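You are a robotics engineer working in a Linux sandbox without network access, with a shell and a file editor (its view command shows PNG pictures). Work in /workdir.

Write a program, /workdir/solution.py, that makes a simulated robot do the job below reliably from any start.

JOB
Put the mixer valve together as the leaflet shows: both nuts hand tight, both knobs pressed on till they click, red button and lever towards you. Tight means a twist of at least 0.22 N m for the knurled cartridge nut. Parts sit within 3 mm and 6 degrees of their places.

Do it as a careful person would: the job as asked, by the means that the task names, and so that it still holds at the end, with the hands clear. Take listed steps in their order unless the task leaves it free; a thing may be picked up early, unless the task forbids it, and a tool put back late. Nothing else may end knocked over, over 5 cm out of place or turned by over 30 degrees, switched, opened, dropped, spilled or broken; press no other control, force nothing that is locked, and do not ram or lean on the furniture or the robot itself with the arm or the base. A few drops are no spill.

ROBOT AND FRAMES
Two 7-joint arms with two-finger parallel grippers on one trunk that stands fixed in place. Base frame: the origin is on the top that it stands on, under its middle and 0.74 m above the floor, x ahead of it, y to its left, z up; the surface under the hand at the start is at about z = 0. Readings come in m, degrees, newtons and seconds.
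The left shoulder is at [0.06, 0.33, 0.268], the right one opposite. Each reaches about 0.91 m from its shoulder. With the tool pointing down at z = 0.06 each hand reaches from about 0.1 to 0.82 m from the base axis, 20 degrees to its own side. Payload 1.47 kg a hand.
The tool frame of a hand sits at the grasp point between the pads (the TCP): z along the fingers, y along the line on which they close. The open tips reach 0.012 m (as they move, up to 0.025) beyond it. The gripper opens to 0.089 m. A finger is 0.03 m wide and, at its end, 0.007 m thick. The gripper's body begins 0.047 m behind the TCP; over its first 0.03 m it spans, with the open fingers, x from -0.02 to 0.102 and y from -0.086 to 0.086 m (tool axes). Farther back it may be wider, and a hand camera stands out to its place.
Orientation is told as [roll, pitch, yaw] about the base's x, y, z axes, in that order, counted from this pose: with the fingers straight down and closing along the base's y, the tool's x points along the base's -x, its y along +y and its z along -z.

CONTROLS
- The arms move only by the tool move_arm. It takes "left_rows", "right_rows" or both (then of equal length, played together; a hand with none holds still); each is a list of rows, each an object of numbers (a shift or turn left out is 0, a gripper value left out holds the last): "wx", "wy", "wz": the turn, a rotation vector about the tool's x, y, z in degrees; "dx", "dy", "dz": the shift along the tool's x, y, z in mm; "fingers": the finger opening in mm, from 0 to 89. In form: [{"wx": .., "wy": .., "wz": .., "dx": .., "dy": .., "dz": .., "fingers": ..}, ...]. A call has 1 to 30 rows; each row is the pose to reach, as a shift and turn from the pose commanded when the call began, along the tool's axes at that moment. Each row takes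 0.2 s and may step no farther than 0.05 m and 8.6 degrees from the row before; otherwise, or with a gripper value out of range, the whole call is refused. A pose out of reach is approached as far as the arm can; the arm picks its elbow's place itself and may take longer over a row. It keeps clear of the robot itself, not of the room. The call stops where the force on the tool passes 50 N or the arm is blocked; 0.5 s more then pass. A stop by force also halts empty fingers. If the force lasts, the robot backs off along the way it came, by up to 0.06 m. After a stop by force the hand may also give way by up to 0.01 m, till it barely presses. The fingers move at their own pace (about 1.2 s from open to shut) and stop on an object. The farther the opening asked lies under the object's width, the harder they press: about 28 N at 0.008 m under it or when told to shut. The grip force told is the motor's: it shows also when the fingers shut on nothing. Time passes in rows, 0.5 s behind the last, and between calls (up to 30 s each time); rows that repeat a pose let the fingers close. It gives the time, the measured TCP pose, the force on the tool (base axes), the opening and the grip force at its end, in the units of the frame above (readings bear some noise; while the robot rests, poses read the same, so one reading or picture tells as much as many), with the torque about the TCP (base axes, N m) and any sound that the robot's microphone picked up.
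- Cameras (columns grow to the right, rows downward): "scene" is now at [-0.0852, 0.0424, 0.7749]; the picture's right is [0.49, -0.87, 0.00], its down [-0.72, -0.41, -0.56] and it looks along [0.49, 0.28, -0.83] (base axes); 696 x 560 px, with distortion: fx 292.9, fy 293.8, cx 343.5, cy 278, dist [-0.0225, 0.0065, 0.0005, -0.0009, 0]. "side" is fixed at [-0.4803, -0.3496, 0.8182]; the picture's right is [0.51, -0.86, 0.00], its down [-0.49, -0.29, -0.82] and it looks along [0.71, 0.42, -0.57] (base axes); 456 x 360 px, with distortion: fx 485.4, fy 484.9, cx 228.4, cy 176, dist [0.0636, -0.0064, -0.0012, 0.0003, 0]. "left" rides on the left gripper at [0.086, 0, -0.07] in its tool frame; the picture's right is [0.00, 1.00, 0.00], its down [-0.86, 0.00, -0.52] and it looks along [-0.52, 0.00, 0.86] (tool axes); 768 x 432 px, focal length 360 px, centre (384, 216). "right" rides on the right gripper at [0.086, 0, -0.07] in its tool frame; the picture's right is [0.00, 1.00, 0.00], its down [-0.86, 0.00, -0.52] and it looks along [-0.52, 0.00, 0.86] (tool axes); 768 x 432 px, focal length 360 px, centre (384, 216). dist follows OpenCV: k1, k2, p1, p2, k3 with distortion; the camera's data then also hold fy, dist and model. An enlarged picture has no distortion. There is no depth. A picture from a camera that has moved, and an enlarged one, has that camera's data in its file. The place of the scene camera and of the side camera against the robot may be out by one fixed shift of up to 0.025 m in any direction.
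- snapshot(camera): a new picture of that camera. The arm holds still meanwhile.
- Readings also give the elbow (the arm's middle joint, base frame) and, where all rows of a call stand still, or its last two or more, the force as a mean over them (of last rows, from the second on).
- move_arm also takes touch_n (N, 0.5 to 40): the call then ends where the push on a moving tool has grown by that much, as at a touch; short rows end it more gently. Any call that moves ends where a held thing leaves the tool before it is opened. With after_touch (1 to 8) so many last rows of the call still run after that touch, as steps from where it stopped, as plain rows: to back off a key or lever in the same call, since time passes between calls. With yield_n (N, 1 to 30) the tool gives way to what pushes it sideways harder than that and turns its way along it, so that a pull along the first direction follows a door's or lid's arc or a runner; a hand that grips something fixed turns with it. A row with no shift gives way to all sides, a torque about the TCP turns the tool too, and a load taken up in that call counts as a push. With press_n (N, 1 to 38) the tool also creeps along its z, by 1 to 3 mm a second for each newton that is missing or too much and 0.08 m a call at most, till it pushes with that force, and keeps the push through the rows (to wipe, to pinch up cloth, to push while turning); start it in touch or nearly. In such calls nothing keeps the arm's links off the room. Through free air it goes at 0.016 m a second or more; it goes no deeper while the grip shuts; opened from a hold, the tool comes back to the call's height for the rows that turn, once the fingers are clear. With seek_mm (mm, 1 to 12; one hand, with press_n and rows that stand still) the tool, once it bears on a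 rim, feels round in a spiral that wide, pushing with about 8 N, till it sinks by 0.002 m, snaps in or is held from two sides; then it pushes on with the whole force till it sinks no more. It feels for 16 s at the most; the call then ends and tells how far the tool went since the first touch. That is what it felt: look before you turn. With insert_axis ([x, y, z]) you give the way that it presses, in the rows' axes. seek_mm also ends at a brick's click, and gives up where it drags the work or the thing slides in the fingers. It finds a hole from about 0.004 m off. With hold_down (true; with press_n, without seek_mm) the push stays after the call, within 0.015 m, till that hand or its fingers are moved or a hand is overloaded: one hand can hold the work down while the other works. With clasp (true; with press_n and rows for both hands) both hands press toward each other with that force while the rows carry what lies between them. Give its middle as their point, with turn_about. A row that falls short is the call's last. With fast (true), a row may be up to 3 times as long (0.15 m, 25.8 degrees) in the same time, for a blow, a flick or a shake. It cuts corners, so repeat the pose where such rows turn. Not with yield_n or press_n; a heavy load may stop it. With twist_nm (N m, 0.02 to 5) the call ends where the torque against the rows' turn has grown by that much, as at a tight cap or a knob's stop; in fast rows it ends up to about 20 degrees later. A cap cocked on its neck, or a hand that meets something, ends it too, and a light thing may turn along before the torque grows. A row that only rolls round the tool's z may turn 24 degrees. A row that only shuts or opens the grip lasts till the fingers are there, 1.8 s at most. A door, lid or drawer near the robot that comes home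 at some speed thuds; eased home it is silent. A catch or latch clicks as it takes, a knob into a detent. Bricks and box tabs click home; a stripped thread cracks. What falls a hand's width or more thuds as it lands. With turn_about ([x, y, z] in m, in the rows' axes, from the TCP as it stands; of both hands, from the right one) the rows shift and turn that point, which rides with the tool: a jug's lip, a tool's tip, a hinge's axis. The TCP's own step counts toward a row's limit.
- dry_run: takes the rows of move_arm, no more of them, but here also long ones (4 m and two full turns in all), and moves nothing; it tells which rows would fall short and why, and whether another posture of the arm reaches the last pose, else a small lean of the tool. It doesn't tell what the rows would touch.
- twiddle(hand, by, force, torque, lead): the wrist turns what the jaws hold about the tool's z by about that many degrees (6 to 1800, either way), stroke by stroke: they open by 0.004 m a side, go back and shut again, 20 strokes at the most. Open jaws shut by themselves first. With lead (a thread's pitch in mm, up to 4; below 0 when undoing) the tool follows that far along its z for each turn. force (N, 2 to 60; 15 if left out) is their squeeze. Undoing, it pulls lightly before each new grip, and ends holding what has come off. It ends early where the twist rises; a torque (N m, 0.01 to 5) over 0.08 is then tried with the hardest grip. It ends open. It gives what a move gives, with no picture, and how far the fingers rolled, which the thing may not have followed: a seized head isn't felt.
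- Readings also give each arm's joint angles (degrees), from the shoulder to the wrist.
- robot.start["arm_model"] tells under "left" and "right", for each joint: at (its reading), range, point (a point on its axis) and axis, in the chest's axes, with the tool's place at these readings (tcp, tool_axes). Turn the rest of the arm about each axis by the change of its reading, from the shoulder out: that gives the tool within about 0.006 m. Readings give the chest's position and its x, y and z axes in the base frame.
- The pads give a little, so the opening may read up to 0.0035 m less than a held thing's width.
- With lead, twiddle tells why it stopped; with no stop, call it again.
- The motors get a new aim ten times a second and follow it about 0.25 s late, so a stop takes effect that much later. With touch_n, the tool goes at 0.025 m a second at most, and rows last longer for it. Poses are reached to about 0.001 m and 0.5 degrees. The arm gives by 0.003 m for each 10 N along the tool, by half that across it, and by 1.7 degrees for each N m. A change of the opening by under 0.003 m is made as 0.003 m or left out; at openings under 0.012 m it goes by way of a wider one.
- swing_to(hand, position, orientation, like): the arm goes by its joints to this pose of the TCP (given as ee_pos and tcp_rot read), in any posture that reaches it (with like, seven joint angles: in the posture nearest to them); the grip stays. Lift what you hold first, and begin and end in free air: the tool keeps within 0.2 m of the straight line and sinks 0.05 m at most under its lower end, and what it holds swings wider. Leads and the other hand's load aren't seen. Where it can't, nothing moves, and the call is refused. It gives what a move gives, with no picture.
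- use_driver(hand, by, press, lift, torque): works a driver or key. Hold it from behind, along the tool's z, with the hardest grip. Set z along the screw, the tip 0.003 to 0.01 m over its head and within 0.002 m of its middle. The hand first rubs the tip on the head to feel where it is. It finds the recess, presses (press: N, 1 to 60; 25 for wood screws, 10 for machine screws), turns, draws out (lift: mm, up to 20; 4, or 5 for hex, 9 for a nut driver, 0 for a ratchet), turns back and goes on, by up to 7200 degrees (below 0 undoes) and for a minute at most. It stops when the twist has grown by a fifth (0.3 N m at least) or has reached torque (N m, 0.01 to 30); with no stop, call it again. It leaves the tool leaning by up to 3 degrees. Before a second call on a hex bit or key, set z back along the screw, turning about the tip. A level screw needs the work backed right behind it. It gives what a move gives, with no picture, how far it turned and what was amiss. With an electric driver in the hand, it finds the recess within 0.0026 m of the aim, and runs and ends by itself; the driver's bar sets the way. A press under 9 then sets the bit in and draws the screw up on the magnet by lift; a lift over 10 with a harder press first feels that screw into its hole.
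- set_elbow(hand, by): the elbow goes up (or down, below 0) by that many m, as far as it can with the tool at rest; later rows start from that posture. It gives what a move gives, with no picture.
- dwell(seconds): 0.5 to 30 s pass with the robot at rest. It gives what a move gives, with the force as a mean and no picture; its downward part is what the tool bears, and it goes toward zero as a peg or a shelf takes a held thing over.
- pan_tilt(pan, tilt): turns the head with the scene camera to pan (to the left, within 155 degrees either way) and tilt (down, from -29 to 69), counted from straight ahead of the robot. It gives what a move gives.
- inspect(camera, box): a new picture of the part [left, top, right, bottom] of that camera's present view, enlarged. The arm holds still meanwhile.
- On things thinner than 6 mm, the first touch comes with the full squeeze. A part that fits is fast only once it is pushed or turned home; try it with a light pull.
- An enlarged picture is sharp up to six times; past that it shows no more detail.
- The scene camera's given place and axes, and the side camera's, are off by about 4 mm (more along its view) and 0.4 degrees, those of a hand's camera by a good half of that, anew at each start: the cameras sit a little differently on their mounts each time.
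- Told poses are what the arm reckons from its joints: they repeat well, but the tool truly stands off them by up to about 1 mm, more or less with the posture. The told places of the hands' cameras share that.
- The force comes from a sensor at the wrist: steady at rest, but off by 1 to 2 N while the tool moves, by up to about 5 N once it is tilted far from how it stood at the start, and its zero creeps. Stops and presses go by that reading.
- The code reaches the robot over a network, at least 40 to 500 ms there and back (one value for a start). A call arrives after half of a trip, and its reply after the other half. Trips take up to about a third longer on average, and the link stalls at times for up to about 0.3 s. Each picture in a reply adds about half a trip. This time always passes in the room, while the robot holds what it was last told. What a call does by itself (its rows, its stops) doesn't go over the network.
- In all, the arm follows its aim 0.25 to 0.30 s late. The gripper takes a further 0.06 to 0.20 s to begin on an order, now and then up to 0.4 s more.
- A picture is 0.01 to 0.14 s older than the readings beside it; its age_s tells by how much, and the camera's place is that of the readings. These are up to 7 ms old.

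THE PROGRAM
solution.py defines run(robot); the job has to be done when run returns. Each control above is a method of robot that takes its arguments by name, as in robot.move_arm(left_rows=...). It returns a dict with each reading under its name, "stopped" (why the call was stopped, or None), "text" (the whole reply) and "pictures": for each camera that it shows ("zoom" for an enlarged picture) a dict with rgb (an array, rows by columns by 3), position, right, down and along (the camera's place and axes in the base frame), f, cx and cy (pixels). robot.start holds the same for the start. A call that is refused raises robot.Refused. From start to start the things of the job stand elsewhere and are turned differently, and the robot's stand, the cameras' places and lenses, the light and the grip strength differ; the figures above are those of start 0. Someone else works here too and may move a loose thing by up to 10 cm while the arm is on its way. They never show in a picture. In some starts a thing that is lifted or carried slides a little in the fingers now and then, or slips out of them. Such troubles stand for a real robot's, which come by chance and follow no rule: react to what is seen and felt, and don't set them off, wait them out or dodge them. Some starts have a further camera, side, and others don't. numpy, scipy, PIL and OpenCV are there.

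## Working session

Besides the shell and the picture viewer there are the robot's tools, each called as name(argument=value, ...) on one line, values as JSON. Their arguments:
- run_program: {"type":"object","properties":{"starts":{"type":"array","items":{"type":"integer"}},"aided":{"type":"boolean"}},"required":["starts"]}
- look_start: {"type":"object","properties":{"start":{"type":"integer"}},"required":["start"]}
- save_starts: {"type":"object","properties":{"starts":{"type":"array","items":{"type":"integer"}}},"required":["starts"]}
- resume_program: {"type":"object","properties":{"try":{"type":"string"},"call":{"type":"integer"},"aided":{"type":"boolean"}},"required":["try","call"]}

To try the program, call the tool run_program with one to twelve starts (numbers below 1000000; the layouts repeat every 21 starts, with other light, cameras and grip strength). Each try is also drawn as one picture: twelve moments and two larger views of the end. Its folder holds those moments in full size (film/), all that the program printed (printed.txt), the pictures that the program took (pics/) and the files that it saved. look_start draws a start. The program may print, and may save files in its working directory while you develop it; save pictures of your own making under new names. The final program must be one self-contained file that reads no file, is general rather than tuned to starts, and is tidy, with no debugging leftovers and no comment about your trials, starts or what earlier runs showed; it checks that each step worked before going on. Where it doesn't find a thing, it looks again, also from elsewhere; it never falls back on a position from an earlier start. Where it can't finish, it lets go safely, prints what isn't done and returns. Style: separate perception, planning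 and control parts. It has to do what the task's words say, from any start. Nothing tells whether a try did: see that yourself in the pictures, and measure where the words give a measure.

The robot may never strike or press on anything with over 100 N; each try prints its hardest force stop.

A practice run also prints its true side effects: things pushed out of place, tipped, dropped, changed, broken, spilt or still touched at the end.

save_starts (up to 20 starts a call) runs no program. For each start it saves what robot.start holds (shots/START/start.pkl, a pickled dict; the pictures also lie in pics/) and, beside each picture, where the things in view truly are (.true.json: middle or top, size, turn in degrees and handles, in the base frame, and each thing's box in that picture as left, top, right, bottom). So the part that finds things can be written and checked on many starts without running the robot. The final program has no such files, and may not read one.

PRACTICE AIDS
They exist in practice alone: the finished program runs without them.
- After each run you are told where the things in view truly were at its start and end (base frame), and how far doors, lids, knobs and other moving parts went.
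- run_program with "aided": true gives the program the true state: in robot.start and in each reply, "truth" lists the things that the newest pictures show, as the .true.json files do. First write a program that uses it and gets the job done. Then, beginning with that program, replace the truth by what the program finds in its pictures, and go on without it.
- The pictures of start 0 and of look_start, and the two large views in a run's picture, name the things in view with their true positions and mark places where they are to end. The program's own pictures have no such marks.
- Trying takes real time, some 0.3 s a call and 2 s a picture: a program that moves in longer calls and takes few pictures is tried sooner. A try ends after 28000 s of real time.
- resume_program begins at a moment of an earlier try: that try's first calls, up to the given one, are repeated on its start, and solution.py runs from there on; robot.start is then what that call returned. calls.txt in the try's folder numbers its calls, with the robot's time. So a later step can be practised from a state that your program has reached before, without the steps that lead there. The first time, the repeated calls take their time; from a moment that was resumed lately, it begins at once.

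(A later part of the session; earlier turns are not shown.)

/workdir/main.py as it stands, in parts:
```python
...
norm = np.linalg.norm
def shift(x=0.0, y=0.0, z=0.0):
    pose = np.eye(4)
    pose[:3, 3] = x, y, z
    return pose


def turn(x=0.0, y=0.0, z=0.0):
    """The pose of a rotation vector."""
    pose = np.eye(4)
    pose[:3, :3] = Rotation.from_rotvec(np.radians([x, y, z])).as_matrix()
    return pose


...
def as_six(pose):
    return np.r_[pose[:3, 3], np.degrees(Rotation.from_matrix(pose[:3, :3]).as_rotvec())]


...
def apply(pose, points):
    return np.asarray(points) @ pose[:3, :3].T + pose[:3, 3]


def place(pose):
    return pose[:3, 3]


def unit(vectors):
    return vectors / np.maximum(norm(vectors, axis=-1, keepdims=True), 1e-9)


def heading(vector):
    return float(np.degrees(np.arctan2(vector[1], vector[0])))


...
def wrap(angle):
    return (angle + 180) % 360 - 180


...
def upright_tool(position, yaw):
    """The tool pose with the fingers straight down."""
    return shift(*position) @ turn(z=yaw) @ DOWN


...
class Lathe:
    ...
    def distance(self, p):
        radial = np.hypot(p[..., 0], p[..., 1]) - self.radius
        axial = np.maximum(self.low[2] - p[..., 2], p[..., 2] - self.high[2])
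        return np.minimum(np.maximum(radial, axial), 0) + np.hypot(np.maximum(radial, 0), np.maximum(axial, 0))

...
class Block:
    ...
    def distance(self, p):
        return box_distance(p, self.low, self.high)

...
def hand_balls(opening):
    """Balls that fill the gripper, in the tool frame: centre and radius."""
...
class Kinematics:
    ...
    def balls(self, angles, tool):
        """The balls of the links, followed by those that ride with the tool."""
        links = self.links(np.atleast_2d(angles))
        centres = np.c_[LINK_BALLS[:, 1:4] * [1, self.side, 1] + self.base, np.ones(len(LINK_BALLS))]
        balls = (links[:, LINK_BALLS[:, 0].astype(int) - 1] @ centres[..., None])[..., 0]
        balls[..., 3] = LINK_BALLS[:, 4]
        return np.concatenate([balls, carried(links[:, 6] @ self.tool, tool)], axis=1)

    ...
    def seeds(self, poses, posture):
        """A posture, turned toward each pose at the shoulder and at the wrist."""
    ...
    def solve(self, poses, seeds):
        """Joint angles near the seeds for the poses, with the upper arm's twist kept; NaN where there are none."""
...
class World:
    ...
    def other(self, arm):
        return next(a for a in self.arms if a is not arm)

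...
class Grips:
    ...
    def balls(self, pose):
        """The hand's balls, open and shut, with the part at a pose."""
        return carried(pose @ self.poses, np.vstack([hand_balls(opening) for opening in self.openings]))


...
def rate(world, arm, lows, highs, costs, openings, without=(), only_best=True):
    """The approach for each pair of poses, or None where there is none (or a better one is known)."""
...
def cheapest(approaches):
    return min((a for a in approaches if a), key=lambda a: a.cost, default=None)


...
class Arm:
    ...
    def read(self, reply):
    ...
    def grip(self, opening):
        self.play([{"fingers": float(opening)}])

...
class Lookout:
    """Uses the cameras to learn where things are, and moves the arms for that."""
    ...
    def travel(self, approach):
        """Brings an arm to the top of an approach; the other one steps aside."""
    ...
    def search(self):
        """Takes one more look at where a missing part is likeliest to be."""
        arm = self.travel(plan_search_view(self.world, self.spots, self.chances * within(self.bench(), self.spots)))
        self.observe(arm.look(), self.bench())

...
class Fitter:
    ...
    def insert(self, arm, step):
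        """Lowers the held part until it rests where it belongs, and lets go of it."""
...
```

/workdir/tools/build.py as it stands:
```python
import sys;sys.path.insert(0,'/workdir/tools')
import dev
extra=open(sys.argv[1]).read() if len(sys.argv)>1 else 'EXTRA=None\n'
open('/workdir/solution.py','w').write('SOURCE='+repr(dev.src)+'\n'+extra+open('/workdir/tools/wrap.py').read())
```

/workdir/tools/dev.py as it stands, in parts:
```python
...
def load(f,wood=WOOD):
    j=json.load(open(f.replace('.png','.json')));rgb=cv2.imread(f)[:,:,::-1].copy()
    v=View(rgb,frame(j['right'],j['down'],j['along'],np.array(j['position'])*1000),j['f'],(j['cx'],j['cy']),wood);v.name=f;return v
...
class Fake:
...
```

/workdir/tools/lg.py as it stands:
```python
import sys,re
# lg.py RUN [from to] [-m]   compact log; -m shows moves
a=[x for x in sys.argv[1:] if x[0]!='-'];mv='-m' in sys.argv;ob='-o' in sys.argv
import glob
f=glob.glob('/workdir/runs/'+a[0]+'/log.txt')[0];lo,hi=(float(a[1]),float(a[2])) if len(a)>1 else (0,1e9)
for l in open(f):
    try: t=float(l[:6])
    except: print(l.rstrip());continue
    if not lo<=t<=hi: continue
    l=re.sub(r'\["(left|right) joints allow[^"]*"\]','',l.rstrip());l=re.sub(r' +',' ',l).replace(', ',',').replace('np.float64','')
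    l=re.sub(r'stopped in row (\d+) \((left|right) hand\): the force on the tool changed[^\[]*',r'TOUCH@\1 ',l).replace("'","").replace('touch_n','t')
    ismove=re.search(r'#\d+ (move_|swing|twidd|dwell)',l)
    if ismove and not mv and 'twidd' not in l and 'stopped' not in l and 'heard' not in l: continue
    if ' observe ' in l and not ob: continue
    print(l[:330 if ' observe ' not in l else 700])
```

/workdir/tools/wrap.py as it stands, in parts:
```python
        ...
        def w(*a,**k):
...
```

run_program(starts=[0], aided=true)

```text
start 0: the program ran to its end; ended at 10 s after 16 calls; force stops 0; side effects: none; picture: runs/022_start0/film.png
truly, at the start (base frame, m): white thermostatic cartridge middle [0.178, -0.085, 0.031], turned 144.0 degrees; chrome sleeve middle [0.485, 0.102, 0.023], turned -135.0 degrees; blue flow cartridge middle [0.705, 0.399, 0.031], turned 117.0 degrees; chrome sleeve middle [0.241, -0.106, 0.023], turned -159.0 degrees; red stop ring middle [0.605, 0.391, 0.005], turned -111.0 degrees; chrome face plate middle [0.355, 0.444, 0.005], turned -26.0 degrees; knurled cartridge nut middle [0.545, 0.307, 0.008], turned -95.0 degrees; temperature knob middle [0.51, 0.475, 0.015], turned 154.0 degrees; knurled cartridge nut middle [0.134, 0.019, 0.008], turned 37.0 degrees; lever knob middle [0.237, 0.354, 0.015], turned -168.0 degrees; leaflet middle [0.563, -0.05, 0.133], turned -127.0 degrees
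truly, at the end (base frame, m): white thermostatic cartridge middle [0.178, -0.085, 0.031], turned 144.0 degrees; chrome sleeve middle [0.485, 0.102, 0.023], turned -135.0 degrees; blue flow cartridge middle [0.705, 0.399, 0.031], turned 117.0 degrees; chrome sleeve middle [0.241, -0.106, 0.023], turned -159.0 degrees; red stop ring middle [0.605, 0.391, 0.005], turned -111.0 degrees; chrome face plate middle [0.355, 0.444, 0.005], turned -26.0 degrees; knurled cartridge nut middle [0.545, 0.307, 0.008], turned -95.0 degrees; temperature knob middle [0.51, 0.475, 0.015], turned 154.0 degrees; knurled cartridge nut middle [0.134, 0.019, 0.008], turned 37.0 degrees; lever knob middle [0.237, 0.354, 0.015], turned -168.0 degrees; leaflet middle [0.563, -0.05, 0.133], turned -127.0 degrees
 0.019, 0.008], 'size': [0.036, 0.036, 0.016], 'yaw': 37.0, 'tilt': 0, 'foot_top_z': [0.0, 0.016]}, {'name': 'lever knob', 'centre': [0.237, 0.354, 0.015], 'size': [0.042, 0.069, 0.029], 'yaw': -168.0, 'tilt': 0, 'foot_top_z': [0.0, 0.029]}, {'name': 'leaflet', 'centre': [0.563, -0.05, 0.133], 'size': [0.42, 0.193, 0.265], 'yaw': -127.0, 'tilt': 0, 'foot_top_z': [0.0, 0.265]}]}
right hand would fall short: row 15, 16, 17, 18, 19, 20, 21, 22, 23, 24, 25, 26, 27, 28 (row 15: the arm would meet the robot's body; short by 0.004 m and 0.0 degrees; no clear posture reaches the last pose from here)
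right hand would fall short: row 2, 3, 4 (row 2: the arm would meet the robot's body; short by 0.058 m and 0.0 degrees; another posture of the arm reaches the last pose)
{'stopped': None, 'text': 'every row is in reach', 'every row is in reach': '', 'truth': [{'name': 'white thermostatic cartridge', 'centre': [0.178, -0.085, 0.031], 'size': [0.024, 0.024, 0.063], 'yaw': 144.0, 'tilt': 0, 'foot_top_z': [0.0, 0.063]}, {'name': 'chrome sleeve', 'centre': [0.485, 0.102, 0.023], 'size': [0.042, 0.042, 0.045], 'yaw': -135.0, 'tilt': 0, 'foot_top_z': [0.0, 0.045]}, {'name': 'blue flow cartridge', 'centre': [0.705, 0.399, 0.031], 'size': [0.024, 0.024, 0.063], 'yaw': 117.0, 'tilt': 0, 'foot_top_z': [0.0, 0.063]}, {'name': 'chrome sleeve', 'centre': [0.241, -0.106, 0.023], 'size': [0.042, 0.042, 0.045], 'yaw': -159.0, 'tilt': 0, 'foot_top_z': [0.0, 0.045]}, {'name': 'red stop ring', 'centre': [0.605, 0.391, 0.005], 'size': [0.03, 0.03, 0.009], 'yaw': -111.0, 'tilt': 0, 'foot_top_z': [0.0, 0.009]}, {'name': 'chrome face plate', 'centre': [0.355, 0.444, 0.005], 'size': [0.176, 0.056, 0.009], 'yaw': -26.0, 'tilt': 0, 'foot_top_z': [0.0, 0.009]}, {'name': 'knurled cartridge nut', 'centre': [0.545, 0.307, 0.008], 'size': [0.036, 0.036, 0.016], 'yaw': -95.0, 'tilt': 0, 'foot_top_z': [0.0, 0.016]}, {'name': 'temperature knob', 'centre': [0.51, 0.475, 0.015], 'size': [0.042, 0.047, 0.03], 'yaw': 154.0, 'tilt': 0, 'foot_top_z': [0.0, 0.031]}, {'name': 'knurled cartridge nut', 'centre': [0.134, 0.019, 0.008], 'size': [0.036, 0.036, 0.016], 'yaw': 37.0, 'tilt': 0, 'foot_top_z': [0.0, 0.016]}, {'name': 'lever knob', 'centre': [0.237, 0.354, 0.015], 'size': [0.042, 0.069, 0.029], 'yaw': -168.0, 'tilt': 0, 'foot_top_z': [0.0, 0.029]}, {'name': 'leaflet', 'centre': [0.563, -0.05, 0.133], 'size':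 [0.42, 0.193, 0.265], 'yaw': -127.0, 'tilt': 0, 'foot_top_z': [0.0, 0.265]}]}
t 9.4 real 36 cpu 2
```

```bash
cd /workdir; cat > tools/x_dry.py <<'E'
def EXTRA(M,L,state,keep):
    import numpy as np,pickle,re
    def run(robot):
        lk=M.Lookout(robot);w=lk.world;left,right=lk.arms;rng=np.random.default_rng(1);out=[]
        def go(arm,poses):
            a=M.cheapest(M.rate(w,arm,poses,poses,np.zeros(len(poses)),[arm.opening]));lk.travel(a)
        def dry(arm,poses):
            rows=[dict(zip(M.ROW_KEYS,M.as_six(M.inv(arm.pose)@p).tolist())) for p in poses]
            return robot.dry_run(**{arm.hand+'_rows':rows})['text']
        def line(tag,arm,centre,az,z,yaw,lean,leandir,d0=225,d1=85):
            u=np.array([np.cos(np.radians(az)),np.sin(np.radians(az)),0])
            R=M.turn(*(lean*np.array([-np.sin(np.radians(leandir)),np.cos(np.radians(leandir)),0])))@M.upright_tool(np.zeros(3),yaw)
            poses=[M.shift(*centre+d*u+[0,0,z])@R for d in np.linspace(d0,d1,29)]
            poses=[M.shift(z=80)@poses[0]]+poses
            try: t=dry(arm,poses)
            except robot.Refused as e: t='REFUSED '+str(e)
            out.append(dict(tag=tag,hand=arm.hand,az=az,z=z,yaw=yaw,lean=lean,leandir=leandir,poses=np.array(poses),text=t,angles=[a.angles for a in lk.arms],opening=arm.opening,centre=centre))
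        for arm,opening in ((right,43),(left,70)):
            arm.grip(opening);s=arm.kin.side;other=w.other(arm)
            for tag,centre,at,azs in (('foot',other.kin.base,[270,230*s,200],(0,-40*s,-80*s)),('stand',np.zeros(3),[230,-20*s,200],(20*s,-20*s,-60*s)),('own',arm.kin.base,[260,-200*s,200],(0,40*s,80*s))):
                for wrist in (-90,90):
                    facing=M.heading(np.array(at)-arm.kin.base)-180-s*wrist
                    try: go(arm,np.array([M.upright_tool(np.array(at,float)+[dx,0,dz],facing) for dx in (0,30,60) for dz in (0,50)]))
                    except M.Setback as e: print(tag,e);continue
                    if tag!='own':
                        for az in azs:
                            for z in (27,60,110):
                                for dy in (-75,-45,-15,15,45,75): line(tag,arm,centre,az,z,facing+dy,0,0,*((225,85) if tag=='foot' else (200,60)))
                    for k in range(50):
                        az=rng.uniform(min(azs),max(azs));lean=rng.uniform(10,50) if tag!='own' else rng.uniform(25,55)
                        line(tag,arm,centre,az,rng.uniform(20,70),facing+rng.uniform(-70,70),lean,az+rng.uniform(-70,70),190,50)
                    pickle.dump(out,open('dry.pkl','wb'))
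        print(len(out))
    M.run=run
E
python3 tools/build.py tools/x_dry.py
```

```text
(no output)
```

run_program(starts=[0], aided=true)

```text
start 0: the program ran to its end; ended at 129 s after 1058 calls; force stops 0; side effects: none; picture: runs/023_start0/film.png
truly, at the start (base frame, m): white thermostatic cartridge middle [0.178, -0.085, 0.031], turned 144.0 degrees; chrome sleeve middle [0.485, 0.102, 0.023], turned -135.0 degrees; blue flow cartridge middle [0.705, 0.399, 0.031], turned 117.0 degrees; chrome sleeve middle [0.241, -0.106, 0.023], turned -159.0 degrees; red stop ring middle [0.605, 0.391, 0.005], turned -111.0 degrees; chrome face plate middle [0.355, 0.444, 0.005], turned -26.0 degrees; knurled cartridge nut middle [0.545, 0.307, 0.008], turned -95.0 degrees; temperature knob middle [0.51, 0.475, 0.015], turned 154.0 degrees; knurled cartridge nut middle [0.134, 0.019, 0.008], turned 37.0 degrees; lever knob middle [0.237, 0.354, 0.015], turned -168.0 degrees; leaflet middle [0.563, -0.05, 0.133], turned -127.0 degrees
truly, at the end (base frame, m): white thermostatic cartridge middle [0.178, -0.085, 0.031], turned 144.0 degrees; chrome sleeve middle [0.485, 0.102, 0.023], turned -135.0 degrees; blue flow cartridge middle [0.705, 0.399, 0.031], turned 117.0 degrees; chrome sleeve middle [0.241, -0.106, 0.023], turned -159.0 degrees; red stop ring middle [0.605, 0.391, 0.005], turned -111.0 degrees; chrome face plate middle [0.355, 0.444, 0.005], turned -26.0 degrees; knurled cartridge nut middle [0.545, 0.307, 0.008], turned -95.0 degrees; temperature knob middle [0.51, 0.475, 0.015], turned 154.0 degrees; knurled cartridge nut middle [0.134, 0.019, 0.008], turned 37.0 degrees; lever knob middle [0.237, 0.354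, 0.015], turned -168.0 degrees; leaflet middle [0.563, -0.05, 0.133], turned -127.0 degrees
1032
t 125.5 real 2653 cpu 9
```

```bash
cd /workdir; cat > /tmp/dry1.py <<'E'
import sys,re,collections;sys.path.insert(0,'/workdir/tools')
from dev import *
D=pickle.load(open('runs/023_start0/dry.pkl','rb'))
rb=Fake(0);arms={h:Arm(rb,h) for h in('left','right')}
C=collections.Counter()
for d in D:
    m=re.search(r'\(row (\d+): ([^;]*); short by ([\d.]+) m and ([\d.]+)',d['text'])
    d['row']=int(m[1]) if m else None;d['why']=m[2] if m else d['text'][:30];d['short']=float(m[3])*1000 if m else 0
    C[d['tag'],d['why'],(d['row'] or 9)>2]+=1
if __name__=='__main__':
  for k,v in sorted(C.items()): print(k,v)
  for tag in('foot','stand'):
    for hand in ('right','left'):
      print(tag,hand)
      T=collections.defaultdict(dict)
      for d in D:
        if d['tag']==tag and d['hand']==hand and d['lean']==0:
            rel=round(wrap(d['yaw']-d['az']))
            dist=norm((place(d['poses'][d['row']-1])-d['centre'])[:2])+d['short'] if d['row'] else 0
            T[d['az'],d['z']][rel]='%d:%.0f%s'%(rel,dist,{'the arm would meet the other arm':'o',"the arm would meet the robot's body":'b'}.get(d['why'],'?'))
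      for k,v in T.items(): print(k,' '.join(v[r] for r in sorted(v)))
E
python3 /tmp/dry1.py
```

```text
('foot', 'the arm is stretched', False) 14
('foot', 'the arm would meet the other arm', False) 4
('foot', 'the arm would meet the other arm', True) 78
('foot', "the arm would meet the robot's body", False) 3
('foot', "the arm would meet the robot's body", True) 317
('own', "the arm would meet the robot's body", False) 5
('own', "the arm would meet the robot's body", True) 195
('stand', 'every row is in reach', True) 28
('stand', 'joint 1 at its end (1 is at the shoulder)', True) 1
('stand', 'joint 2, 4 at its end (1 is at the shoulder)', False) 48
('stand', 'joint 2, 4, 7 at its end (1 is at the shoulder)', False) 1
('stand', 'joint 4 at its end (1 is at the shoulder)', False) 6
('stand', 'joint 4, 7 at its end (1 is at the shoulder)', False) 1
('stand', "the arm would meet the robot's body", False) 21
('stand', "the arm would meet the robot's body", True) 310
foot right
(0, 27) -156:129b -126:135b -96:156b -66:147b -36:144b -6:182b 24:164b 54:137b 84:156b 114:148b 144:126b 174:129b
(0, 60) -156:129b -126:125b -96:144b -66:134b -36:144b -6:182b 24:164b 54:127b 84:145b 114:134b 144:126b 174:129b
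(0, 110) -156:127o -126:125o -96:144b -66:134b -36:132o -6:179o 24:163o 54:125b 84:145b 114:134b 144:121o 174:126o
(-40, 27) -176:126b -146:121b -116:146b -86:152b -56:131b -26:165b 4:177b 34:136b 64:146b 94:151b 124:126b 154:126b
(-40, 60) -176:125b -146:117o -116:134b -86:140b -56:119b -26:165b 4:177b 34:136b 64:133b 94:139b 124:117o 154:126b
(-40, 110) -176:125o -146:119o -116:134b -86:140b -56:128o -26:163o 4:177o 34:127o 64:132b 94:139b 124:117b 154:126o
(-80, 27) -166:157o -136:157o -106:157o -76:157o -46:157o -16:167b 14:171b 44:156o 74:156o 104:156o 134:156o 164:159o
(-80, 60) -166:158o -136:158o -106:158o -76:164o -46:161o -16:168b 14:301o 44:308o 74:156o 104:156o 134:156o 164:159o
(-80, 110) -166:166o -136:166o -106:162o -76:176o -46:173o -16:169o 14:298o 44:303o 74:163o 104:166o 134:162o 164:162b
foot left
(0, 27) -174:128o -144:124o -114:153b -84:164b -54:138b -24:164b 6:181b 36:143b 66:154b 96:164b 126:138b 156:128b
(0, 60) -174:128o -144:125o -114:139b -84:153b -54:131b -24:164b 6:181b 36:143b 66:140b 96:153b 126:131b 156:128o
(0, 110) -174:122o -144:115o -114:138b -84:152b -54:127b -24:164o 6:175o 36:127o 66:139b 96:152b 126:127b 156:122o
(40, 27) -154:124b -124:127b -94:160b -64:153b -34:137b -4:177b 26:165b 56:131b 86:160b 116:152b 146:119b 176:124b
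(40, 60) -154:124b -124:124b -94:148b -64:140b -34:137b -4:177b 26:165b 56:124b 86:147b 116:139b 146:119b 176:124b
(40, 110) -154:125o -124:119o -94:146b -64:139b -34:139o -4:178o 26:159o 56:123b 86:147b 116:138b 146:121o 176:124o
(80, 27) -164:120b -134:122b -104:143b -74:150b -44:134b -14:172b 16:168b 46:123b 76:143b 106:149b 136:119b 166:120b
(80, 60) -164:123o -134:112o -104:143b -74:140b -44:121b -14:172b 16:168b 46:115o 76:143b 106:139b 136:116o 166:123o
(80, 110) -164:125o -134:117o -104:143b -74:142b -44:117o -14:173o 16:174o 46:126o 76:143b 106:141b 136:116o 166:126o
stand right
(20, 27) -154:77b -124:93b -94:106b -64:94b -34:81b -4:129b 26:96b 56:93b 86:104b 116:94b 146:81b 176:72b
(20, 60) -154:76b -124:87b -94:92b -64:89b -34:81b -4:117b 26:78b 56:86b 86:92b 116:88b 146:80b 176:66b
(20, 110) -154:0? -124:66b -94:76b -64:67b -34:0? -4:104b 26:0? 56:66b 86:76b 116:66b 146:0? 176:0?
(-20, 27) -174:73b -144:83b -114:94b -84:104b -54:91b -24:111b 6:129b 36:82b 66:94b 96:105b 126:92b 156:77b
(-20, 60) -174:68b -144:81b -114:89b -84:91b -54:86b -24:75b 6:116b 36:82b 66:89b 96:93b 126:86b 156:76b
(-20, 110) -174:0? -144:0? -114:66b -84:76b -54:65b -24:0? 6:104b 36:0? 66:66b 96:76b 126:66b 156:0?
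(-60, 27) -164:237? -134:237? -104:237? -74:237? -44:236? -14:236? 16:236? 46:236? 76:236? 106:236? 136:221b 166:210b
(-60, 60) -164:72b -134:86b -104:93b -74:91b -44:83b -14:102b 16:119b 46:84b 76:91b 106:89b 136:206b 166:257b
(-60, 110) -164:0? -134:64b -104:66b -74:83b -44:0? -14:0? 16:114b 46:63b 76:64b 106:81b 136:215b 166:207b
stand left
(-20, 27) -176:72b -146:82b -116:101b -86:114b -56:99b -26:101b 4:129b 34:82b 64:101b 94:114b 124:98b 154:78b
(-20, 60) -176:64b -146:82b -116:98b -86:102b -56:105? -26:76b 4:116b 34:83b 64:98b 94:101b 124:96b 154:77b
(-20, 110) -176:0? -146:0? -116:76b -86:83b -56:75b -26:0? 4:103b 34:0? 64:76b 94:83b 124:74b 154:0?
(20, 27) -156:74b -126:96b -96:113b -66:102b -36:84b -6:129b 24:109b 54:98b 84:114b 114:102b 144:84b 174:72b
(20, 60) -156:74b -126:94b -96:100b -66:99b -36:84b -6:117b 24:76b 54:96b 84:101b 114:97b 144:84b 174:64b
(20, 110) -156:0? -126:72b -96:82b -66:77b -36:0? -6:104b 24:0? 54:73b 84:83b 114:76b 144:0? 174:0?
(60, 27) -166:210b -136:222b -106:233? -76:233? -46:233? -16:233? 14:233? 44:233? 74:238? 104:238? 134:238? 164:238?
(60, 60) -166:259b -136:207b -106:99b -76:99b -46:92b -16:121b 14:101b 44:91b 74:205? 104:205? 134:205? 164:205?
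(60, 110) -166:0? -136:215b -106:91b -76:79b -46:68b -16:115b 14:0? 44:67b 74:88b 104:78b 134:67b 164:0?
```

```bash
cd /workdir; cat > /tmp/dry2.py <<'E'
exec(open('/tmp/dry1.py').read().split("if __name__")[0])
S=[]
for d in D:
    if d['row'] and d['row']>2 and 'meet' in d['why']:
        p=d['poses'][d['row']-1].copy();u=unit(place(d['poses'][1])-place(d['poses'][2]));p[:3,3]+=u*d['short']
        a=arms[d['hand']];q0=d['angles'][d['hand']=='right']
        q=a.kin.solve(p[None],a.kin.seeds(p[None],PLAIN))[0]
        if np.isnan(q).any(): continue
        o=arms['left' if d['hand']=='right' else 'right']
        d.update(p=p,q=q,balls=a.kin.balls(q,hand_balls(d['opening']))[0],other=o.kin.balls(d['angles'][d['hand']!='right'],hand_balls(60))[0],obase=o.kin.base,base=a.kin.base)
        S.append(d)
def gaps(d):
    b=d['balls'][2:]
    g={}
    for n,(body,pose) in dict(foot=(ARM_FOOT,shift(*d['obase'])),own=(ARM_FOOT,shift(*d['base'])),stand=(STAND,shift()),pole=(POLE,POLE_POSE)).items():
        x=body.distance(apply(inv(pose),b[:,:3]))-b[:,3];g[n]=(x.min(),x.argmin()+2)
    x=cdist(b[:,:3],d['other'][:,:3])-b[:,3:]-d['other'][:,3];i,j=np.unravel_index(x.argmin(),x.shape);g['other']=(x.min(),(i+2,j))
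    return g
if __name__=='__main__':
  T=collections.defaultdict(list)
  for d in S:
    g=gaps(d)
    k='other' if 'other arm' in d['why'] else min(('foot','own','stand','pole'),key=lambda k:g[k][0])
    T[k,str(np.array(g[k][1]))].append(g[k][0])
  for k,v in sorted(T.items()): print(k,len(v),np.percentile(v,[0,25,50,75,100]).round())
  print(np.c_[np.arange(25,25+len(hand_balls(43))),hand_balls(43)].round().astype(int).tolist())
E
python3 /tmp/dry2.py
```

```text
('foot', '26') 3 [23. 23. 24. 29. 34.]
('foot', '27') 4 [16. 20. 25. 29. 32.]
('foot', '31') 45 [-8. -2.  4.  9. 29.]
('foot', '32') 77 [-0. 11. 14. 18. 25.]
('foot', '34') 22 [ 6. 22. 27. 30. 38.]
('foot', '36') 1 [24. 24. 24. 24. 24.]
('foot', '38') 6 [16. 18. 23. 26. 37.]
('foot', '46') 18 [15. 20. 21. 27. 34.]
('foot', '47') 29 [15. 22. 27. 34. 44.]
('foot', '48') 23 [15. 22. 26. 34. 36.]
('foot', '50') 2 [17. 19. 21. 23. 25.]
('foot', '52') 18 [12. 19. 25. 27. 32.]
('foot', '60') 29 [14. 20. 23. 29. 37.]
('foot', '61') 31 [15. 22. 27. 34. 44.]
('other', '[21  1]') 1 [23. 23. 23. 23. 23.]
('other', '[22  3]') 10 [-12. -12. -12. -11. -10.]
('other', '[23  2]') 5 [2. 5. 6. 8. 8.]
('other', '[23  3]') 9 [-14. -14. -12. -11.  -6.]
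('other', '[24  2]') 1 [21. 21. 21. 21. 21.]
('other', '[24  3]') 8 [-6. -5. -1.  5.  7.]
('other', '[27  0]') 1 [21. 21. 21. 21. 21.]
('other', '[31  0]') 20 [-9. -3.  2.  5. 25.]
('other', '[31  2]') 1 [-2. -2. -2. -2. -2.]
('other', '[31  3]') 4 [-12. -10.  -6.   6.  28.]
('other', '[32  0]') 17 [ 0. 10. 16. 18. 20.]
('other', '[47  0]') 1 [12. 12. 12. 12. 12.]
('own', '2') 2 [44. 44. 44. 44. 44.]
('own', '31') 7 [ 3.  9. 17. 20. 35.]
('own', '32') 15 [ 8. 12. 13. 22. 34.]
('own', '34') 38 [-5. 16. 25. 30. 39.]
('own', '36') 3 [22. 27. 32. 34. 35.]
('own', '38') 36 [ 7. 22. 28. 33. 38.]
('own', '46') 10 [21. 23. 28. 30. 37.]
('own', '48') 41 [-9. 21. 28. 34. 38.]
('own', '50') 7 [ 8. 22. 24. 33. 38.]
('own', '52') 25 [14. 26. 28. 33. 37.]
('own', '60') 12 [16. 21. 24. 28. 37.]
('pole', '18') 1 [10. 10. 10. 10. 10.]
('pole', '22') 4 [-11.  -4.  -2.  -1.   2.]
('pole', '31') 4 [-20. -20. -19. -16.  -8.]
('pole', '32') 18 [-9. -6. -6. -3. -0.]
('pole', '46') 2 [ 6.  7.  8.  9. 10.]
('pole', '60') 2 [3. 4. 5. 7. 8.]
('stand', '20') 4 [-9. -2.  3.  6.  8.]
('stand', '26') 7 [-22. -21. -20. -18. -14.]
('stand', '27') 6 [-21. -21. -21. -20.  -7.]
('stand', '28') 10 [-29. -29. -27. -16.   1.]
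('stand', '29') 8 [-29. -28. -24. -13.  -1.]
('stand', '30') 18 [-27. -26. -11.  -2.   4.]
('stand', '31') 2 [-17. -13. -10.  -7.  -4.]
('stand', '32') 22 [-34. -29. -16.  -2.   0.]
('stand', '34') 10 [-16. -13.   0.   4.   5.]
('stand', '35') 4 [-14. -14. -14. -14. -14.]
('stand', '36') 1 [3. 3. 3. 3. 3.]
('stand', '38') 12 [-16.  -3.   2.   4.   6.]
('stand', '39') 4 [-14. -13. -11.  -6.  -1.]
('stand', '41') 2 [-15. -14. -13. -12. -11.]
('stand', '42') 2 [-17. -15. -12.  -9.  -6.]
('stand', '43') 2 [-17. -14. -11.  -8.  -5.]
('stand', '44') 12 [-22. -18. -11.  -5.   2.]
('stand', '45') 4 [-17.  -9.  -6.  -4.  -1.]
('stand', '46') 44 [-30. -22. -20. -13.  -1.]
('stand', '47') 12 [-31. -28. -23. -22. -18.]
('stand', '48') 10 [-16.   1.   3.   5.   6.]
('stand', '49') 3 [-14. -13. -13. -11.  -8.]
('stand', '52') 15 [-16.  -6.  -3.   3.   5.]
('stand', '53') 4 [-14. -14. -14. -14. -14.]
('stand', '54') 4 [-18. -10.  -4.   0.   3.]
('stand', '55') 2 [-12. -10.  -9.  -7.  -5.]
('stand', '56') 1 [-7. -7. -7. -7. -7.]
('stand', '57') 1 [-17. -17. -17. -17. -17.]
('stand', '58') 11 [-18. -11.  -6.  -2.  -1.]
('stand', '59') 9 [-20. -18.  -7.  -2.   4.]
('stand', '60') 31 [-27. -23. -20. -11.  -5.]
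('stand', '61') 10 [-31. -28. -24. -22. -19.]
[[25, 0, 0, -132, 45], [26, 0, 18, -98, 40], [27, 0, -18, -98, 40], [28, 0, 25, -70, 24], [29, 0, -25, -70, 24], [30, 0, 0, -70, 24], [31, -50, 0, -100, 32], [32, 86, 0, -72, 26], [33, 55, 0, -92, 16], [34, -12, -25, 20, 4], [35, -12, -25, 13, 4], [36, 0, -25, 20, 4], [37, 0, -25, 13, 4], [38, 12, -25, 20, 4], [39, 12, -25, 13, 4], [40, -9, -28, 3, 6], [41, -9, -28, -8, 6], [42, 9, -28, 3, 6], [43, 9, -28, -8, 6], [44, -5, -34, -22, 12], [45, 5, -34, -22, 12], [46, 0, -44, -40, 19], [47, 0, -44, -64, 20], [48, -12, 25, 20, 4], [49, -12, 25, 13, 4], [50, 0, 25, 20, 4], [51, 0, 25, 13, 4], [52, 12, 25, 20, 4], [53, 12, 25, 13, 4], [54, -9, 28, 3, 6], [55, -9, 28, -8, 6], [56, 9, 28, 3, 6], [57, 9, 28, -8, 6], [58, -5, 34, -22, 12], [59, 5, 34, -22, 12], [60, 0, 44, -40, 19], [61, 0, 44, -64, 20]]
```

```bash
cd /workdir; cat > /tmp/dry3.py <<'E'
exec(open('/tmp/dry2.py').read().split("if __name__=='__main__':\n  T")[0])
F=[d for d in S if d['tag'] in('foot','own') and 'body' in d['why']]
def g(x,d,extra=False):
    base=d['obase'] if d['tag']=='foot' else d['base']
    b=d['balls'][25:].copy();b[:,:3]-=base
    b[6,3]+=x[4];b[7,3]+=x[5];b[[21,22,35,36],3]+=x[6]
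    r=np.hypot(b[:,0],b[:,1])
    def cyl(R,h):
        a,z=r-R,b[:,2]-h
        return np.minimum(np.maximum(a,z),0)+np.hypot(np.maximum(a,0),np.maximum(z,0))
    return (np.minimum(cyl(x[0],x[1]),cyl(x[2],x[3]))-b[:,3]).min()
for x0 in ([85,60,70,170,0,0,0],[85,100,70,170,-10,0,0],[85,30,70,170,-10,0,0]):
    r=least_squares(lambda x:[g(x,d) for d in F],x0,loss='soft_l1',f_scale=3)
    print(r.x,np.percentile(r.fun,[0,2,10,50,90,98,100]))
r=least_squares(lambda x:[g(np.r_[x,0,0,0],d) for d in F],[85,60,70,170],loss='soft_l1',f_scale=3)
print(r.x,np.percentile(r.fun,[0,2,10,50,90,98,100]))
for x in ([88,75,76,170],[90,80,78,170],[92,70,80,170]):
    print(x,np.percentile([g(np.r_[x,0,0,0],d) for d in F],[0,2,10,50,90,98,100]))
x=r.x
for tag in ('foot','own'):
  for lo in range(-90,90,30):
    v=[g(np.r_[x,0,0,0],d) for d in F if d['tag']==tag and lo<=d['az']*(1 if d['hand']=='right' else -1)<lo+30]
    if v: print(tag,lo,len(v),np.percentile(v,[0,10,50,90,100]))
E
python3 /tmp/dry3.py
```

```text
[ 80.71  76.46  70.04 412.21 -21.94  -7.     1.8 ] [-27.94 -12.51  -7.43  -0.1    5.92   8.81  58.11]
[ 80.15  52.62  80.41 286.36 -57.34 -17.36  -7.68] [-27.64 -12.12  -7.81  -0.18   6.48  13.52  64.79]
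[ 81.48  34.29  80.3  189.21 -36.02 -17.25  -7.34] [-27.53 -11.97  -7.81  -0.05   6.5   13.56  64.25]
[ 81.31  79.04  61.   233.55] [-28.55 -16.77  -9.26   0.03   6.97  14.88  58.73]
[88, 75, 76, 170] [-35.34 -30.44 -19.07  -8.2   -0.59   4.51  53.25]
[90, 80, 78, 170] [-37.34 -32.44 -21.07 -10.46  -2.9    2.23  50.05]
[92, 70, 80, 170] [-39.34 -34.44 -22.48 -11.53  -3.53   2.    51.07]
foot -90 60 [-20.34 -11.32  -4.8    5.52  58.73]
foot -60 142 [-18.75 -10.25  -0.66   7.89  15.54]
foot -30 61 [-11.53  -4.72   0.89   4.75   9.76]
foot 0 54 [-13.62  -4.69   5.52  13.83  20.64]
own 0 70 [-10.32  -1.78   4.74   6.18   7.54]
own 30 76 [-28.55  -4.92  -0.17   3.87  22.46]
own 60 49 [-23.94 -12.17  -5.96  -1.63  33.52]
```

```bash
cd /workdir; python3 tools/lg.py 021_start111 600 1030 | grep -v "fallen" | cut -c1-190 | head -80; grep -h "out of reach" runs/020_start106/log.txt runs/021_start110/log.txt | cut -c1-330
```

```text
 613.9 #225 swing l -> [430.3,189.6,166.3] [-0.3,-0.7,134.0] q [20,-9,2,138,0,52,-25] dq 4 F [0.1,-1.2,-0.2] Mz 0.0 w 17.6 stopped (left hand): the held thing left the tool; the commanded po
 613.9 #225 EXC in travel Slipped(the temperature knob slipped from the fingers)
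 617.3 #227 plan_part_view 0.3s (left,12.47,detours 0,[433.2,154.5,234.2],lean 0,[25,-11,0,128,0,63,-35])
 619.0 #229 on seat temperature knob 0.27 [ -1.96 -0.02 -0.16 -10.69 13.23 11.01]
 619.0 #229 plan_part_view 0.3s (left,20.89,detours 0,[440.5,181.8,234.2],lean 0,[21,-12,0,128,0,63,51])
 623.9 #231 on seat temperature knob 0.42 [ 0.08 0.83 7.02 -10.72 -13.58 -24.25]
 623.9 #231 plan_part_view 0.3s (left,29.42,detours 0,[413.2,189.1,234.2],lean 0,[22,-17,0,134,0,64,142])
 628.9 #233 on seat temperature knob 0.38 [ 1. 2.04 0.79 17.73 -7.31 10.32]
 628.9 #233 plan_search 0.1s (left,-0.36,detours 0,[465.9,438.6,260.0],lean 0,[-15,-11,0,123,0,68,45])
 634.3 #235 plan_search 0.1s (left,-0.27,detours 0,[660.2,329.9,240.0],lean 0,[0,26,0,81,0,74,135])
 667.6 #237 plan_part_view 0.3s (left,36.28,detours 0,[581.6,264.2,138.6],lean 0,[7,16,0,112,0,52,97])
 699.8 #240 refind temperature knob 0.81 [583.3,241.9,30.3] y61.2 t178.9 was temperature knob 0.76 [583.5,240.7,28.7] y60.5 t178.9
 699.8 #240 refind temperature knob 0.80 [583.3,242.0,30.3] y61.7 t179.2 was temperature knob 0.78 [584.0,242.9,28.8] y61.3 t179.2
 699.8 #240 plan_grasp 3.0s (left,336.74,detours 2,[574.7,250.2,34.3],lean 19,[9,22,0,128,39,18,109])
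 737.2 #244 refind temperature knob 0.80 [584.1,241.9,30.3] y59.5 t178.9 was temperature knob 0.61 [585.4,240.6,29.0] y60.2 t178.9
 737.2 #244 refind temperature knob 0.80 [584.1,241.9,30.3] y59.4 t178.9 was temperature knob 0.81 [583.3,241.9,30.3] y61.2 t178.9
 737.2 #244 plan_grasp 2.9s (left,322.02,detours 2,[575.6,250.5,34.3],lean 19,[8,22,0,128,39,19,107])
 776.8 #251 in hand 0.1s temperature knob 0.81 change [-1.57 0.49 2.9 ] [-0.07 1.81 -0.6 ] hold [-11.57 0.58 11.43]
 776.8 #251 plan_set_down 2.6s (left,111.07,detours 0,[432.8,383.1,42.1],lean 56,[28,50,-35,95,6,96,152])
 784.3 #254 in hand 0.1s temperature knob 0.81 change [-1.31 -0.1 2.28] [ 0. -1.57 0.49] hold [-12.87 0.48 13.7 ]
 792.9 #256 let go temperature knob 0.00 [429.8,383.9,22.6] y78.1 t102.4 bottom -3.5
 797.2 #258 plan_part_view 0.4s (left,26.74,detours 0,[432.1,397.3,148.1],lean 0,[-10,-11,0,143,0,48,20])
 802.8 #262 refind temperature knob 0.06 [436.4,383.9,20.7] y82.9 t90.0 was temperature knob 1.00 [429.7,384.0,20.7] y74.9 t90.0
 802.8 #262 plan_part_view 0.3s (left,5.21,detours 0,[431.1,350.6,144.9],lean 0,[-3,-12,0,144,0,48,27])
 830.3 #265 refind temperature knob 0.77 [431.5,339.0,24.3] y-104.2 t89.4 was temperature knob 0.73 [429.6,338.1,20.2] y-104.5 t89.4
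 830.3 #265 refind temperature knob 0.52 [429.8,338.0,20.7] y-102.3 t89.5 was temperature knob 0.74 [429.2,339.0,20.2] y-102.7 t89.5
 830.3 #265 plan_grasp 1.4s (right,100.7,detours 1,[412.4,339.0,42.1],lean 24,[66,60,0,62,-25,43,-81])
 863.1 #271 refind temperature knob 0.75 [427.1,337.7,21.0] y-104.0 t90.0 was temperature knob 0.74 [427.8,337.6,20.4] y-103.6 t90.0
 863.1 #271 refind temperature knob 0.47 [425.3,338.9,24.3] y-99.3 t89.4 was temperature knob 0.77 [431.5,339.0,24.3] y-104.2 t89.4
 863.1 #271 plan_grasp 0.9s (right,86.46,detours 1,[400.2,339.9,38.8],lean 24,[67,60,0,63,-26,44,-80])
 891.4 #277 move_ r (5,{dx: 6.5,dy: -4.8,dz: -71.3,wx: -0.1,wy: -0.3,wz: -0.1}) -> [365.0,328.0,121.3] [14.6,-19.7,-18.9] q [69,47,1,72,-26,48,-79] F [0.2,-0.1,0.3] Mz 0.03 w 25.9 stopped in
 891.4 #277 EXC in fit Slipped(the temperature knob slipped from the fingers)
 895.1 #279 plan_search 0.1s (left,-0.63,detours 0,[480.0,329.9,260.0],lean 0,[0,-11,0,123,0,68,-45])
 900.7 #282 plan_part_view 0.2s (left,27.98,detours 0,[313.3,366.3,163.9],lean 0,[-8,-41,0,163,0,59,-8])
 922.6 #285 refind temperature knob 0.06 [300.5,366.3,24.1] y-104.7 t7.6 was temperature knob 0.72 [297.8,365.9,24.1] y-95.7 t7.6
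 922.6 #285 plan_part_view 0.2s (left,29.22,detours 0,[277.5,415.8,138.6],lean 0,[-22,-45,0,169,0,56,-22])
 946.1 #288 refind temperature knob 0.05 [203.4,417.5,30.4] y-125.7 t179.4 was temperature knob 0.78 [200.2,417.1,28.8] y-119.7 t179.4
 946.1 #288 plan_part_view 0.3s (left,39.63,detours 0,[255.1,462.2,138.7],lean 0,[-34,-44,0,169,0,56,-34])
 968.0 #291 refind temperature knob 0.79 [116.9,467.8,30.4] y-118.8 t179.7 was temperature knob 0.76 [114.2,468.3,28.9] y-119.9 t179.7
 968.0 #291 refind temperature knob 0.66 [118.8,467.6,30.4] y-121.1 t179.5 was temperature knob 0.73 [122.8,463.6,28.9] y-119.3 t179.5
 968.0 #291 plan_grasp 2.5s (left,317.9,detours 2,[128.8,468.1,32.5],lean 30,[-41,-17,0,173,-24,51,-20])
1012.8 #298 in hand 0.2s temperature knob 0.77 change [-4.95 0.14 5.36] [0.03 2.7 1.33] hold [-14.54 0.12 13.77]
1012.8 #298 plan_set_down 3.0s (left,110.48,detours 0,[421.5,405.3,40.4],lean 57,[-33,33,0,115,35,83,-158])
  82.8 #63    move_ l (12, {'dx': 0.1, 'dy': -0.2, 'dz': 44.6, 'wy': 0.2, 'wz': 0.1}) {'touch_n': 4.0} -> [34.1, -71.9, 71.6] [0.0, 0.3, 74.6] q [89, 3, 4, 143, 0, 34, -11]  F [0.0, -0.2, -0.1] Mz 0.0 w 30.2  ["left hand out of reach, approached as far as the arm can: row 8 (row 8: the arm would meet the robot's body; short by 0
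 111.9 #79    move_ l (12, {'dx': -0.1, 'dy': -0.3, 'dz': 44.6, 'wx': 0.1, 'wy': -0.1, 'wz': -0.2}) {'touch_n': 4.0} -> [34.1, -71.6, 71.9] [0.1, 0.1, 74.8] q [88, 3, 5, 142, 0, 34, -11]  F [0.0, -0.2, 0.2] Mz 0.0 w 31.0  ["left hand out of reach, approached as far as the arm can: row 8 (row 8: the arm would meet the robot's bod
 403.6 #149    move_ l (12, {'dx': 0.2, 'dy': -0.9, 'dz': 44.1}) {'touch_n': 4.0} -> [93.4, -218.7, 69.1] [0.0, 10.0, 15.0] q [80, 26, 4, 110, 12, 42, -90]  F [-0.1, 0.0, 0.2] Mz 0.03 w 54.9  ["left hand out of reach, approached as far as the arm can: row 7 (row 7: the arm would meet the robot's body; short by 0.005 m and 0.0 de
 470.0 #185    move_ l (10, {'dx': 12.8, 'dy': 22.6, 'dz': 35.6, 'wx': 0.3, 'wy': 0.4, 'wz': 22.4})  -> [68.3, -202.2, 150.3] [-0.1, 0.0, 140.7] q [83, 16, 7, 109, -2, 54, 52]  F [-0.3, 0.1, 0.3] Mz 0.02 w 55.1  ['left hand out of reach, approached as far as the arm can: row 9 (row 9: the arm would meet the other arm; short by 0
 473.4 #189    move_ l (3, {'dx': 4.5, 'dy': 6.1, 'dz': 54.7, 'wx': -0.1, 'wz': 5.7}) {'touch_n': 4.0} -> [68.4, -202.1, 150.4] [-0.1, 0.0, 140.7] q [83, 16, 7, 109, -2, 54, 52]  F [-0.2, 0.1, 0.2] Mz 0.03 w 55.1  ['left hand out of reach, approached as far as the arm can: row 1 (row 1: the arm would meet the other arm; short by
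 482.7 #192    move_ l (6, {'dx': -0.1, 'dz': -89.6, 'wx': 0.1, 'wy': -0.2})  -> [68.1, -210.1, 113.3] [0.1, 0.2, 135.0] q [84, 21, 6, 110, -3, 49, 46]  F [-0.5, 0.2, -0.3] Mz 0.03 w 42.4  ['left hand out of reach, approached as far as the arm can: row 5 (row 5: the arm would meet the other arm; short by 0.013 m and 0.0 degrees)
```

```bash
cd /workdir; cat > /tmp/dry4.py <<'E'
exec(open('/tmp/dry2.py').read().split("if __name__=='__main__':\n  T")[0])
a=arms['left'];o=arms['right']
for q,op in (([89,3,4,143,0,34,-11],30),([80,26,4,110,12,42,-90],55),([83,16,7,109,-2,54,52],55),([84,21,6,110,-3,49,46],42)):
    d=dict(balls=a.kin.balls(np.array(q,float),hand_balls(op))[0],other=o.kin.balls(np.array([54,-17,3,56,2,140,106.]),hand_balls(60))[0],obase=o.kin.base,base=a.kin.base)
    print({k:(round(v[0]),v[1]) for k,v in gaps(d).items()})
for d in S:
    g=gaps(d)
    if d['tag']=='stand' and min(g['stand'][0],g['pole'][0])>4: print(d['hand'],d['q'].round(),d['lean'],{k:(round(v[0]),int(v[1])) for k,v in g.items() if k in('stand','pole')},d['balls'][g['stand'][1]].round())
print()
for d in D:
    if d['tag']=='stand' and d['row'] and d['row']<=2 and 'meet' in d['why']: print(d['hand'],round(d['az']),round(d['z']),round(d['yaw']),round(d['lean']),d['row'],d['short'],d['angles'][d['hand']=='right'])
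E
python3 /tmp/dry4.py | cut -c1-200 | head -70
```

```text
{'foot': (108, np.int64(32)), 'own': (44, np.int64(2)), 'stand': (4, np.int64(48)), 'pole': (16, np.int64(26)), 'other': (99, (np.int64(32), np.int64(3)))}
{'foot': (12, np.int64(46)), 'own': (44, np.int64(2)), 'stand': (129, np.int64(60)), 'pole': (103, np.int64(15)), 'other': (22, (np.int64(27), np.int64(0)))}
{'foot': (32, np.int64(60)), 'own': (44, np.int64(2)), 'stand': (148, np.int64(34)), 'pole': (79, np.int64(16)), 'other': (-7, (np.int64(26), np.int64(3)))}
{'foot': (15, np.int64(32)), 'own': (44, np.int64(2)), 'stand': (140, np.int64(46)), 'pole': (75, np.int64(15)), 'other': (5, (np.int64(24), np.int64(3)))}
right [  94.  -32.    0.  167.    0.   45. -132.] 0 {'stand': (10, 54), 'pole': (8, 60)} [ 27. -45. 107.   6.]
right [  79.  -11.    0.  169.  128.   25. -158.] 41.53680319373265 {'stand': (6, 38), 'pole': (51, 32)} [ 59. -11.  37.   4.]
right [  69.    4.    0.  148.   55.   50. -182.] 39.28222727631394 {'stand': (6, 38), 'pole': (32, 32)} [60.  0. 41.  4.]
right [  75.  -13.    0.  170.   71.   35. -132.] 33.978714951258304 {'stand': (5, 52), 'pole': (16, 32)} [ 56. -21.  35.   4.]
right [  63.   14.    0.  141.   50.   61. -160.] 47.33431141568145 {'stand': (5, 38), 'pole': (45, 32)} [ 58. -16.  35.   4.]
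right [ 69.   1.   0. 149.  40.  56. -98.] 37.53504902897966 {'stand': (5, 52), 'pole': (39, 32)} [60. -3. 40.  4.]
right [ 94. -33.   0. 168.   0.  45.  48.] 0 {'stand': (12, 42), 'pole': (10, 46)} [ 28. -46. 107.   6.]
right [ 67. -10.   0. 174.  85.  42. -25.] 42.83298145289702 {'stand': (5, 34), 'pole': (63, 46)} [ 29. -52.  35.   4.]
right [ 65.  10.   0. 143.  36.  68.  83.] 47.2471390942209 {'stand': (5, 34), 'pole': (58, 54)} [ 55. -23.  34.   4.]
right [ 90. -21.   0. 174.  47.  12.  89.] 20.57106282353515 {'stand': (6, 48), 'pole': (32, 31)} [ 47. -36.  50.   4.]
right [ 66.  -8.   0. 166.  66.  47.  77.] 42.240011889108004 {'stand': (5, 48), 'pole': (58, 54)} [ 16. -54.  53.   4.]
right [ 45. -34.   0. 184.  58.  45.  95.] 36.92751030007915 {'stand': (87, 48), 'pole': (135, 48)} [  85. -113.   53.    4.]
right [ 62.  -7.   0. 168.  79.  49.  39.] 48.17940914750868 {'stand': (5, 48), 'pole': (65, 49)} [ 27. -50.  52.   4.]
left [  93.  -35.    0.  169.   -0.   46. -133.] 0 {'stand': (9, 34), 'pole': (6, 46)} [26. 44. 95.  4.]
left [ 62.  10.   0. 151.  47.  59. -76.] 47.1075589594361 {'stand': (4, 52), 'pole': (55, 60)} [25. 53. 47.  4.]
left [ 81. -15.   0. 170.  56.  25. -80.] 22.96841731227433 {'stand': (5, 52), 'pole': (46, 32)} [34. 48. 47.  4.]
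left [ 66.  17.   0. 133.  36.  68.  16.] 46.34696684086306 {'stand': (4, 48), 'pole': (69, 49)} [ 48. -29.  51.   4.]

right -50 47 -29 31 1 60.0 [ 55.2 -17.   -1.6 130.8  -0.5  66.1 -97.2]
right -41 44 11 39 2 66.0 [ 55.2 -17.   -1.6 130.8  -0.5  66.1 -97.2]
right -45 60 -52 43 1 34.0 [ 55.2 -17.   -1.6 130.8  -0.5  66.1 -97.2]
right -60 27 -284 0 1 21.0 [ 52.  -16.8   1.3 130.5   0.4  66.4  81.7]
right -60 27 -254 0 1 10.0 [ 52.  -16.8   1.3 130.5   0.4  66.4  81.7]
right -60 60 -284 0 1 6.0 [ 52.  -16.8   1.3 130.5   0.4  66.4  81.7]
right -60 60 -254 0 2 57.0 [ 52.  -16.8   1.3 130.5   0.4  66.4  81.7]
right -60 110 -284 0 1 15.0 [ 52.  -16.8   1.3 130.5   0.4  66.4  81.7]
right -60 110 -254 0 2 7.0 [ 52.  -16.8   1.3 130.5   0.4  66.4  81.7]
right -42 51 -207 43 2 66.0 [ 52.  -16.8   1.3 130.5   0.4  66.4  81.7]
right -23 43 -195 44 1 9.0 [ 52.  -16.8   1.3 130.5   0.4  66.4  81.7]
right -55 63 -236 25 1 36.0 [ 52.  -16.8   1.3 130.5   0.4  66.4  81.7]
left 58 22 -332 30 1 58.0 [ 52.8 -17.1   0.5 130.8   0.2  66.1 -98.2]
left 55 70 -301 32 1 59.0 [ 52.8 -17.1   0.5 130.8   0.2  66.1 -98.2]
left 60 27 -106 0 1 10.0 [ 51.1 -16.9   2.  130.7   0.8  66.2  81.7]
left 60 27 -76 0 1 22.0 [ 51.1 -16.9   2.  130.7   0.8  66.2  81.7]
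left 60 60 -106 0 2 59.0 [ 51.1 -16.9   2.  130.7   0.8  66.2  81.7]
left 60 60 -76 0 1 7.0 [ 51.1 -16.9   2.  130.7   0.8  66.2  81.7]
left 60 110 -76 0 1 15.0 [ 51.1 -16.9   2.  130.7   0.8  66.2  81.7]
left 52 35 -101 14 1 23.0 [ 51.1 -16.9   2.  130.7   0.8  66.2  81.7]
left 50 69 -137 34 1 28.0 [ 51.1 -16.9   2.  130.7   0.8  66.2  81.7]
```

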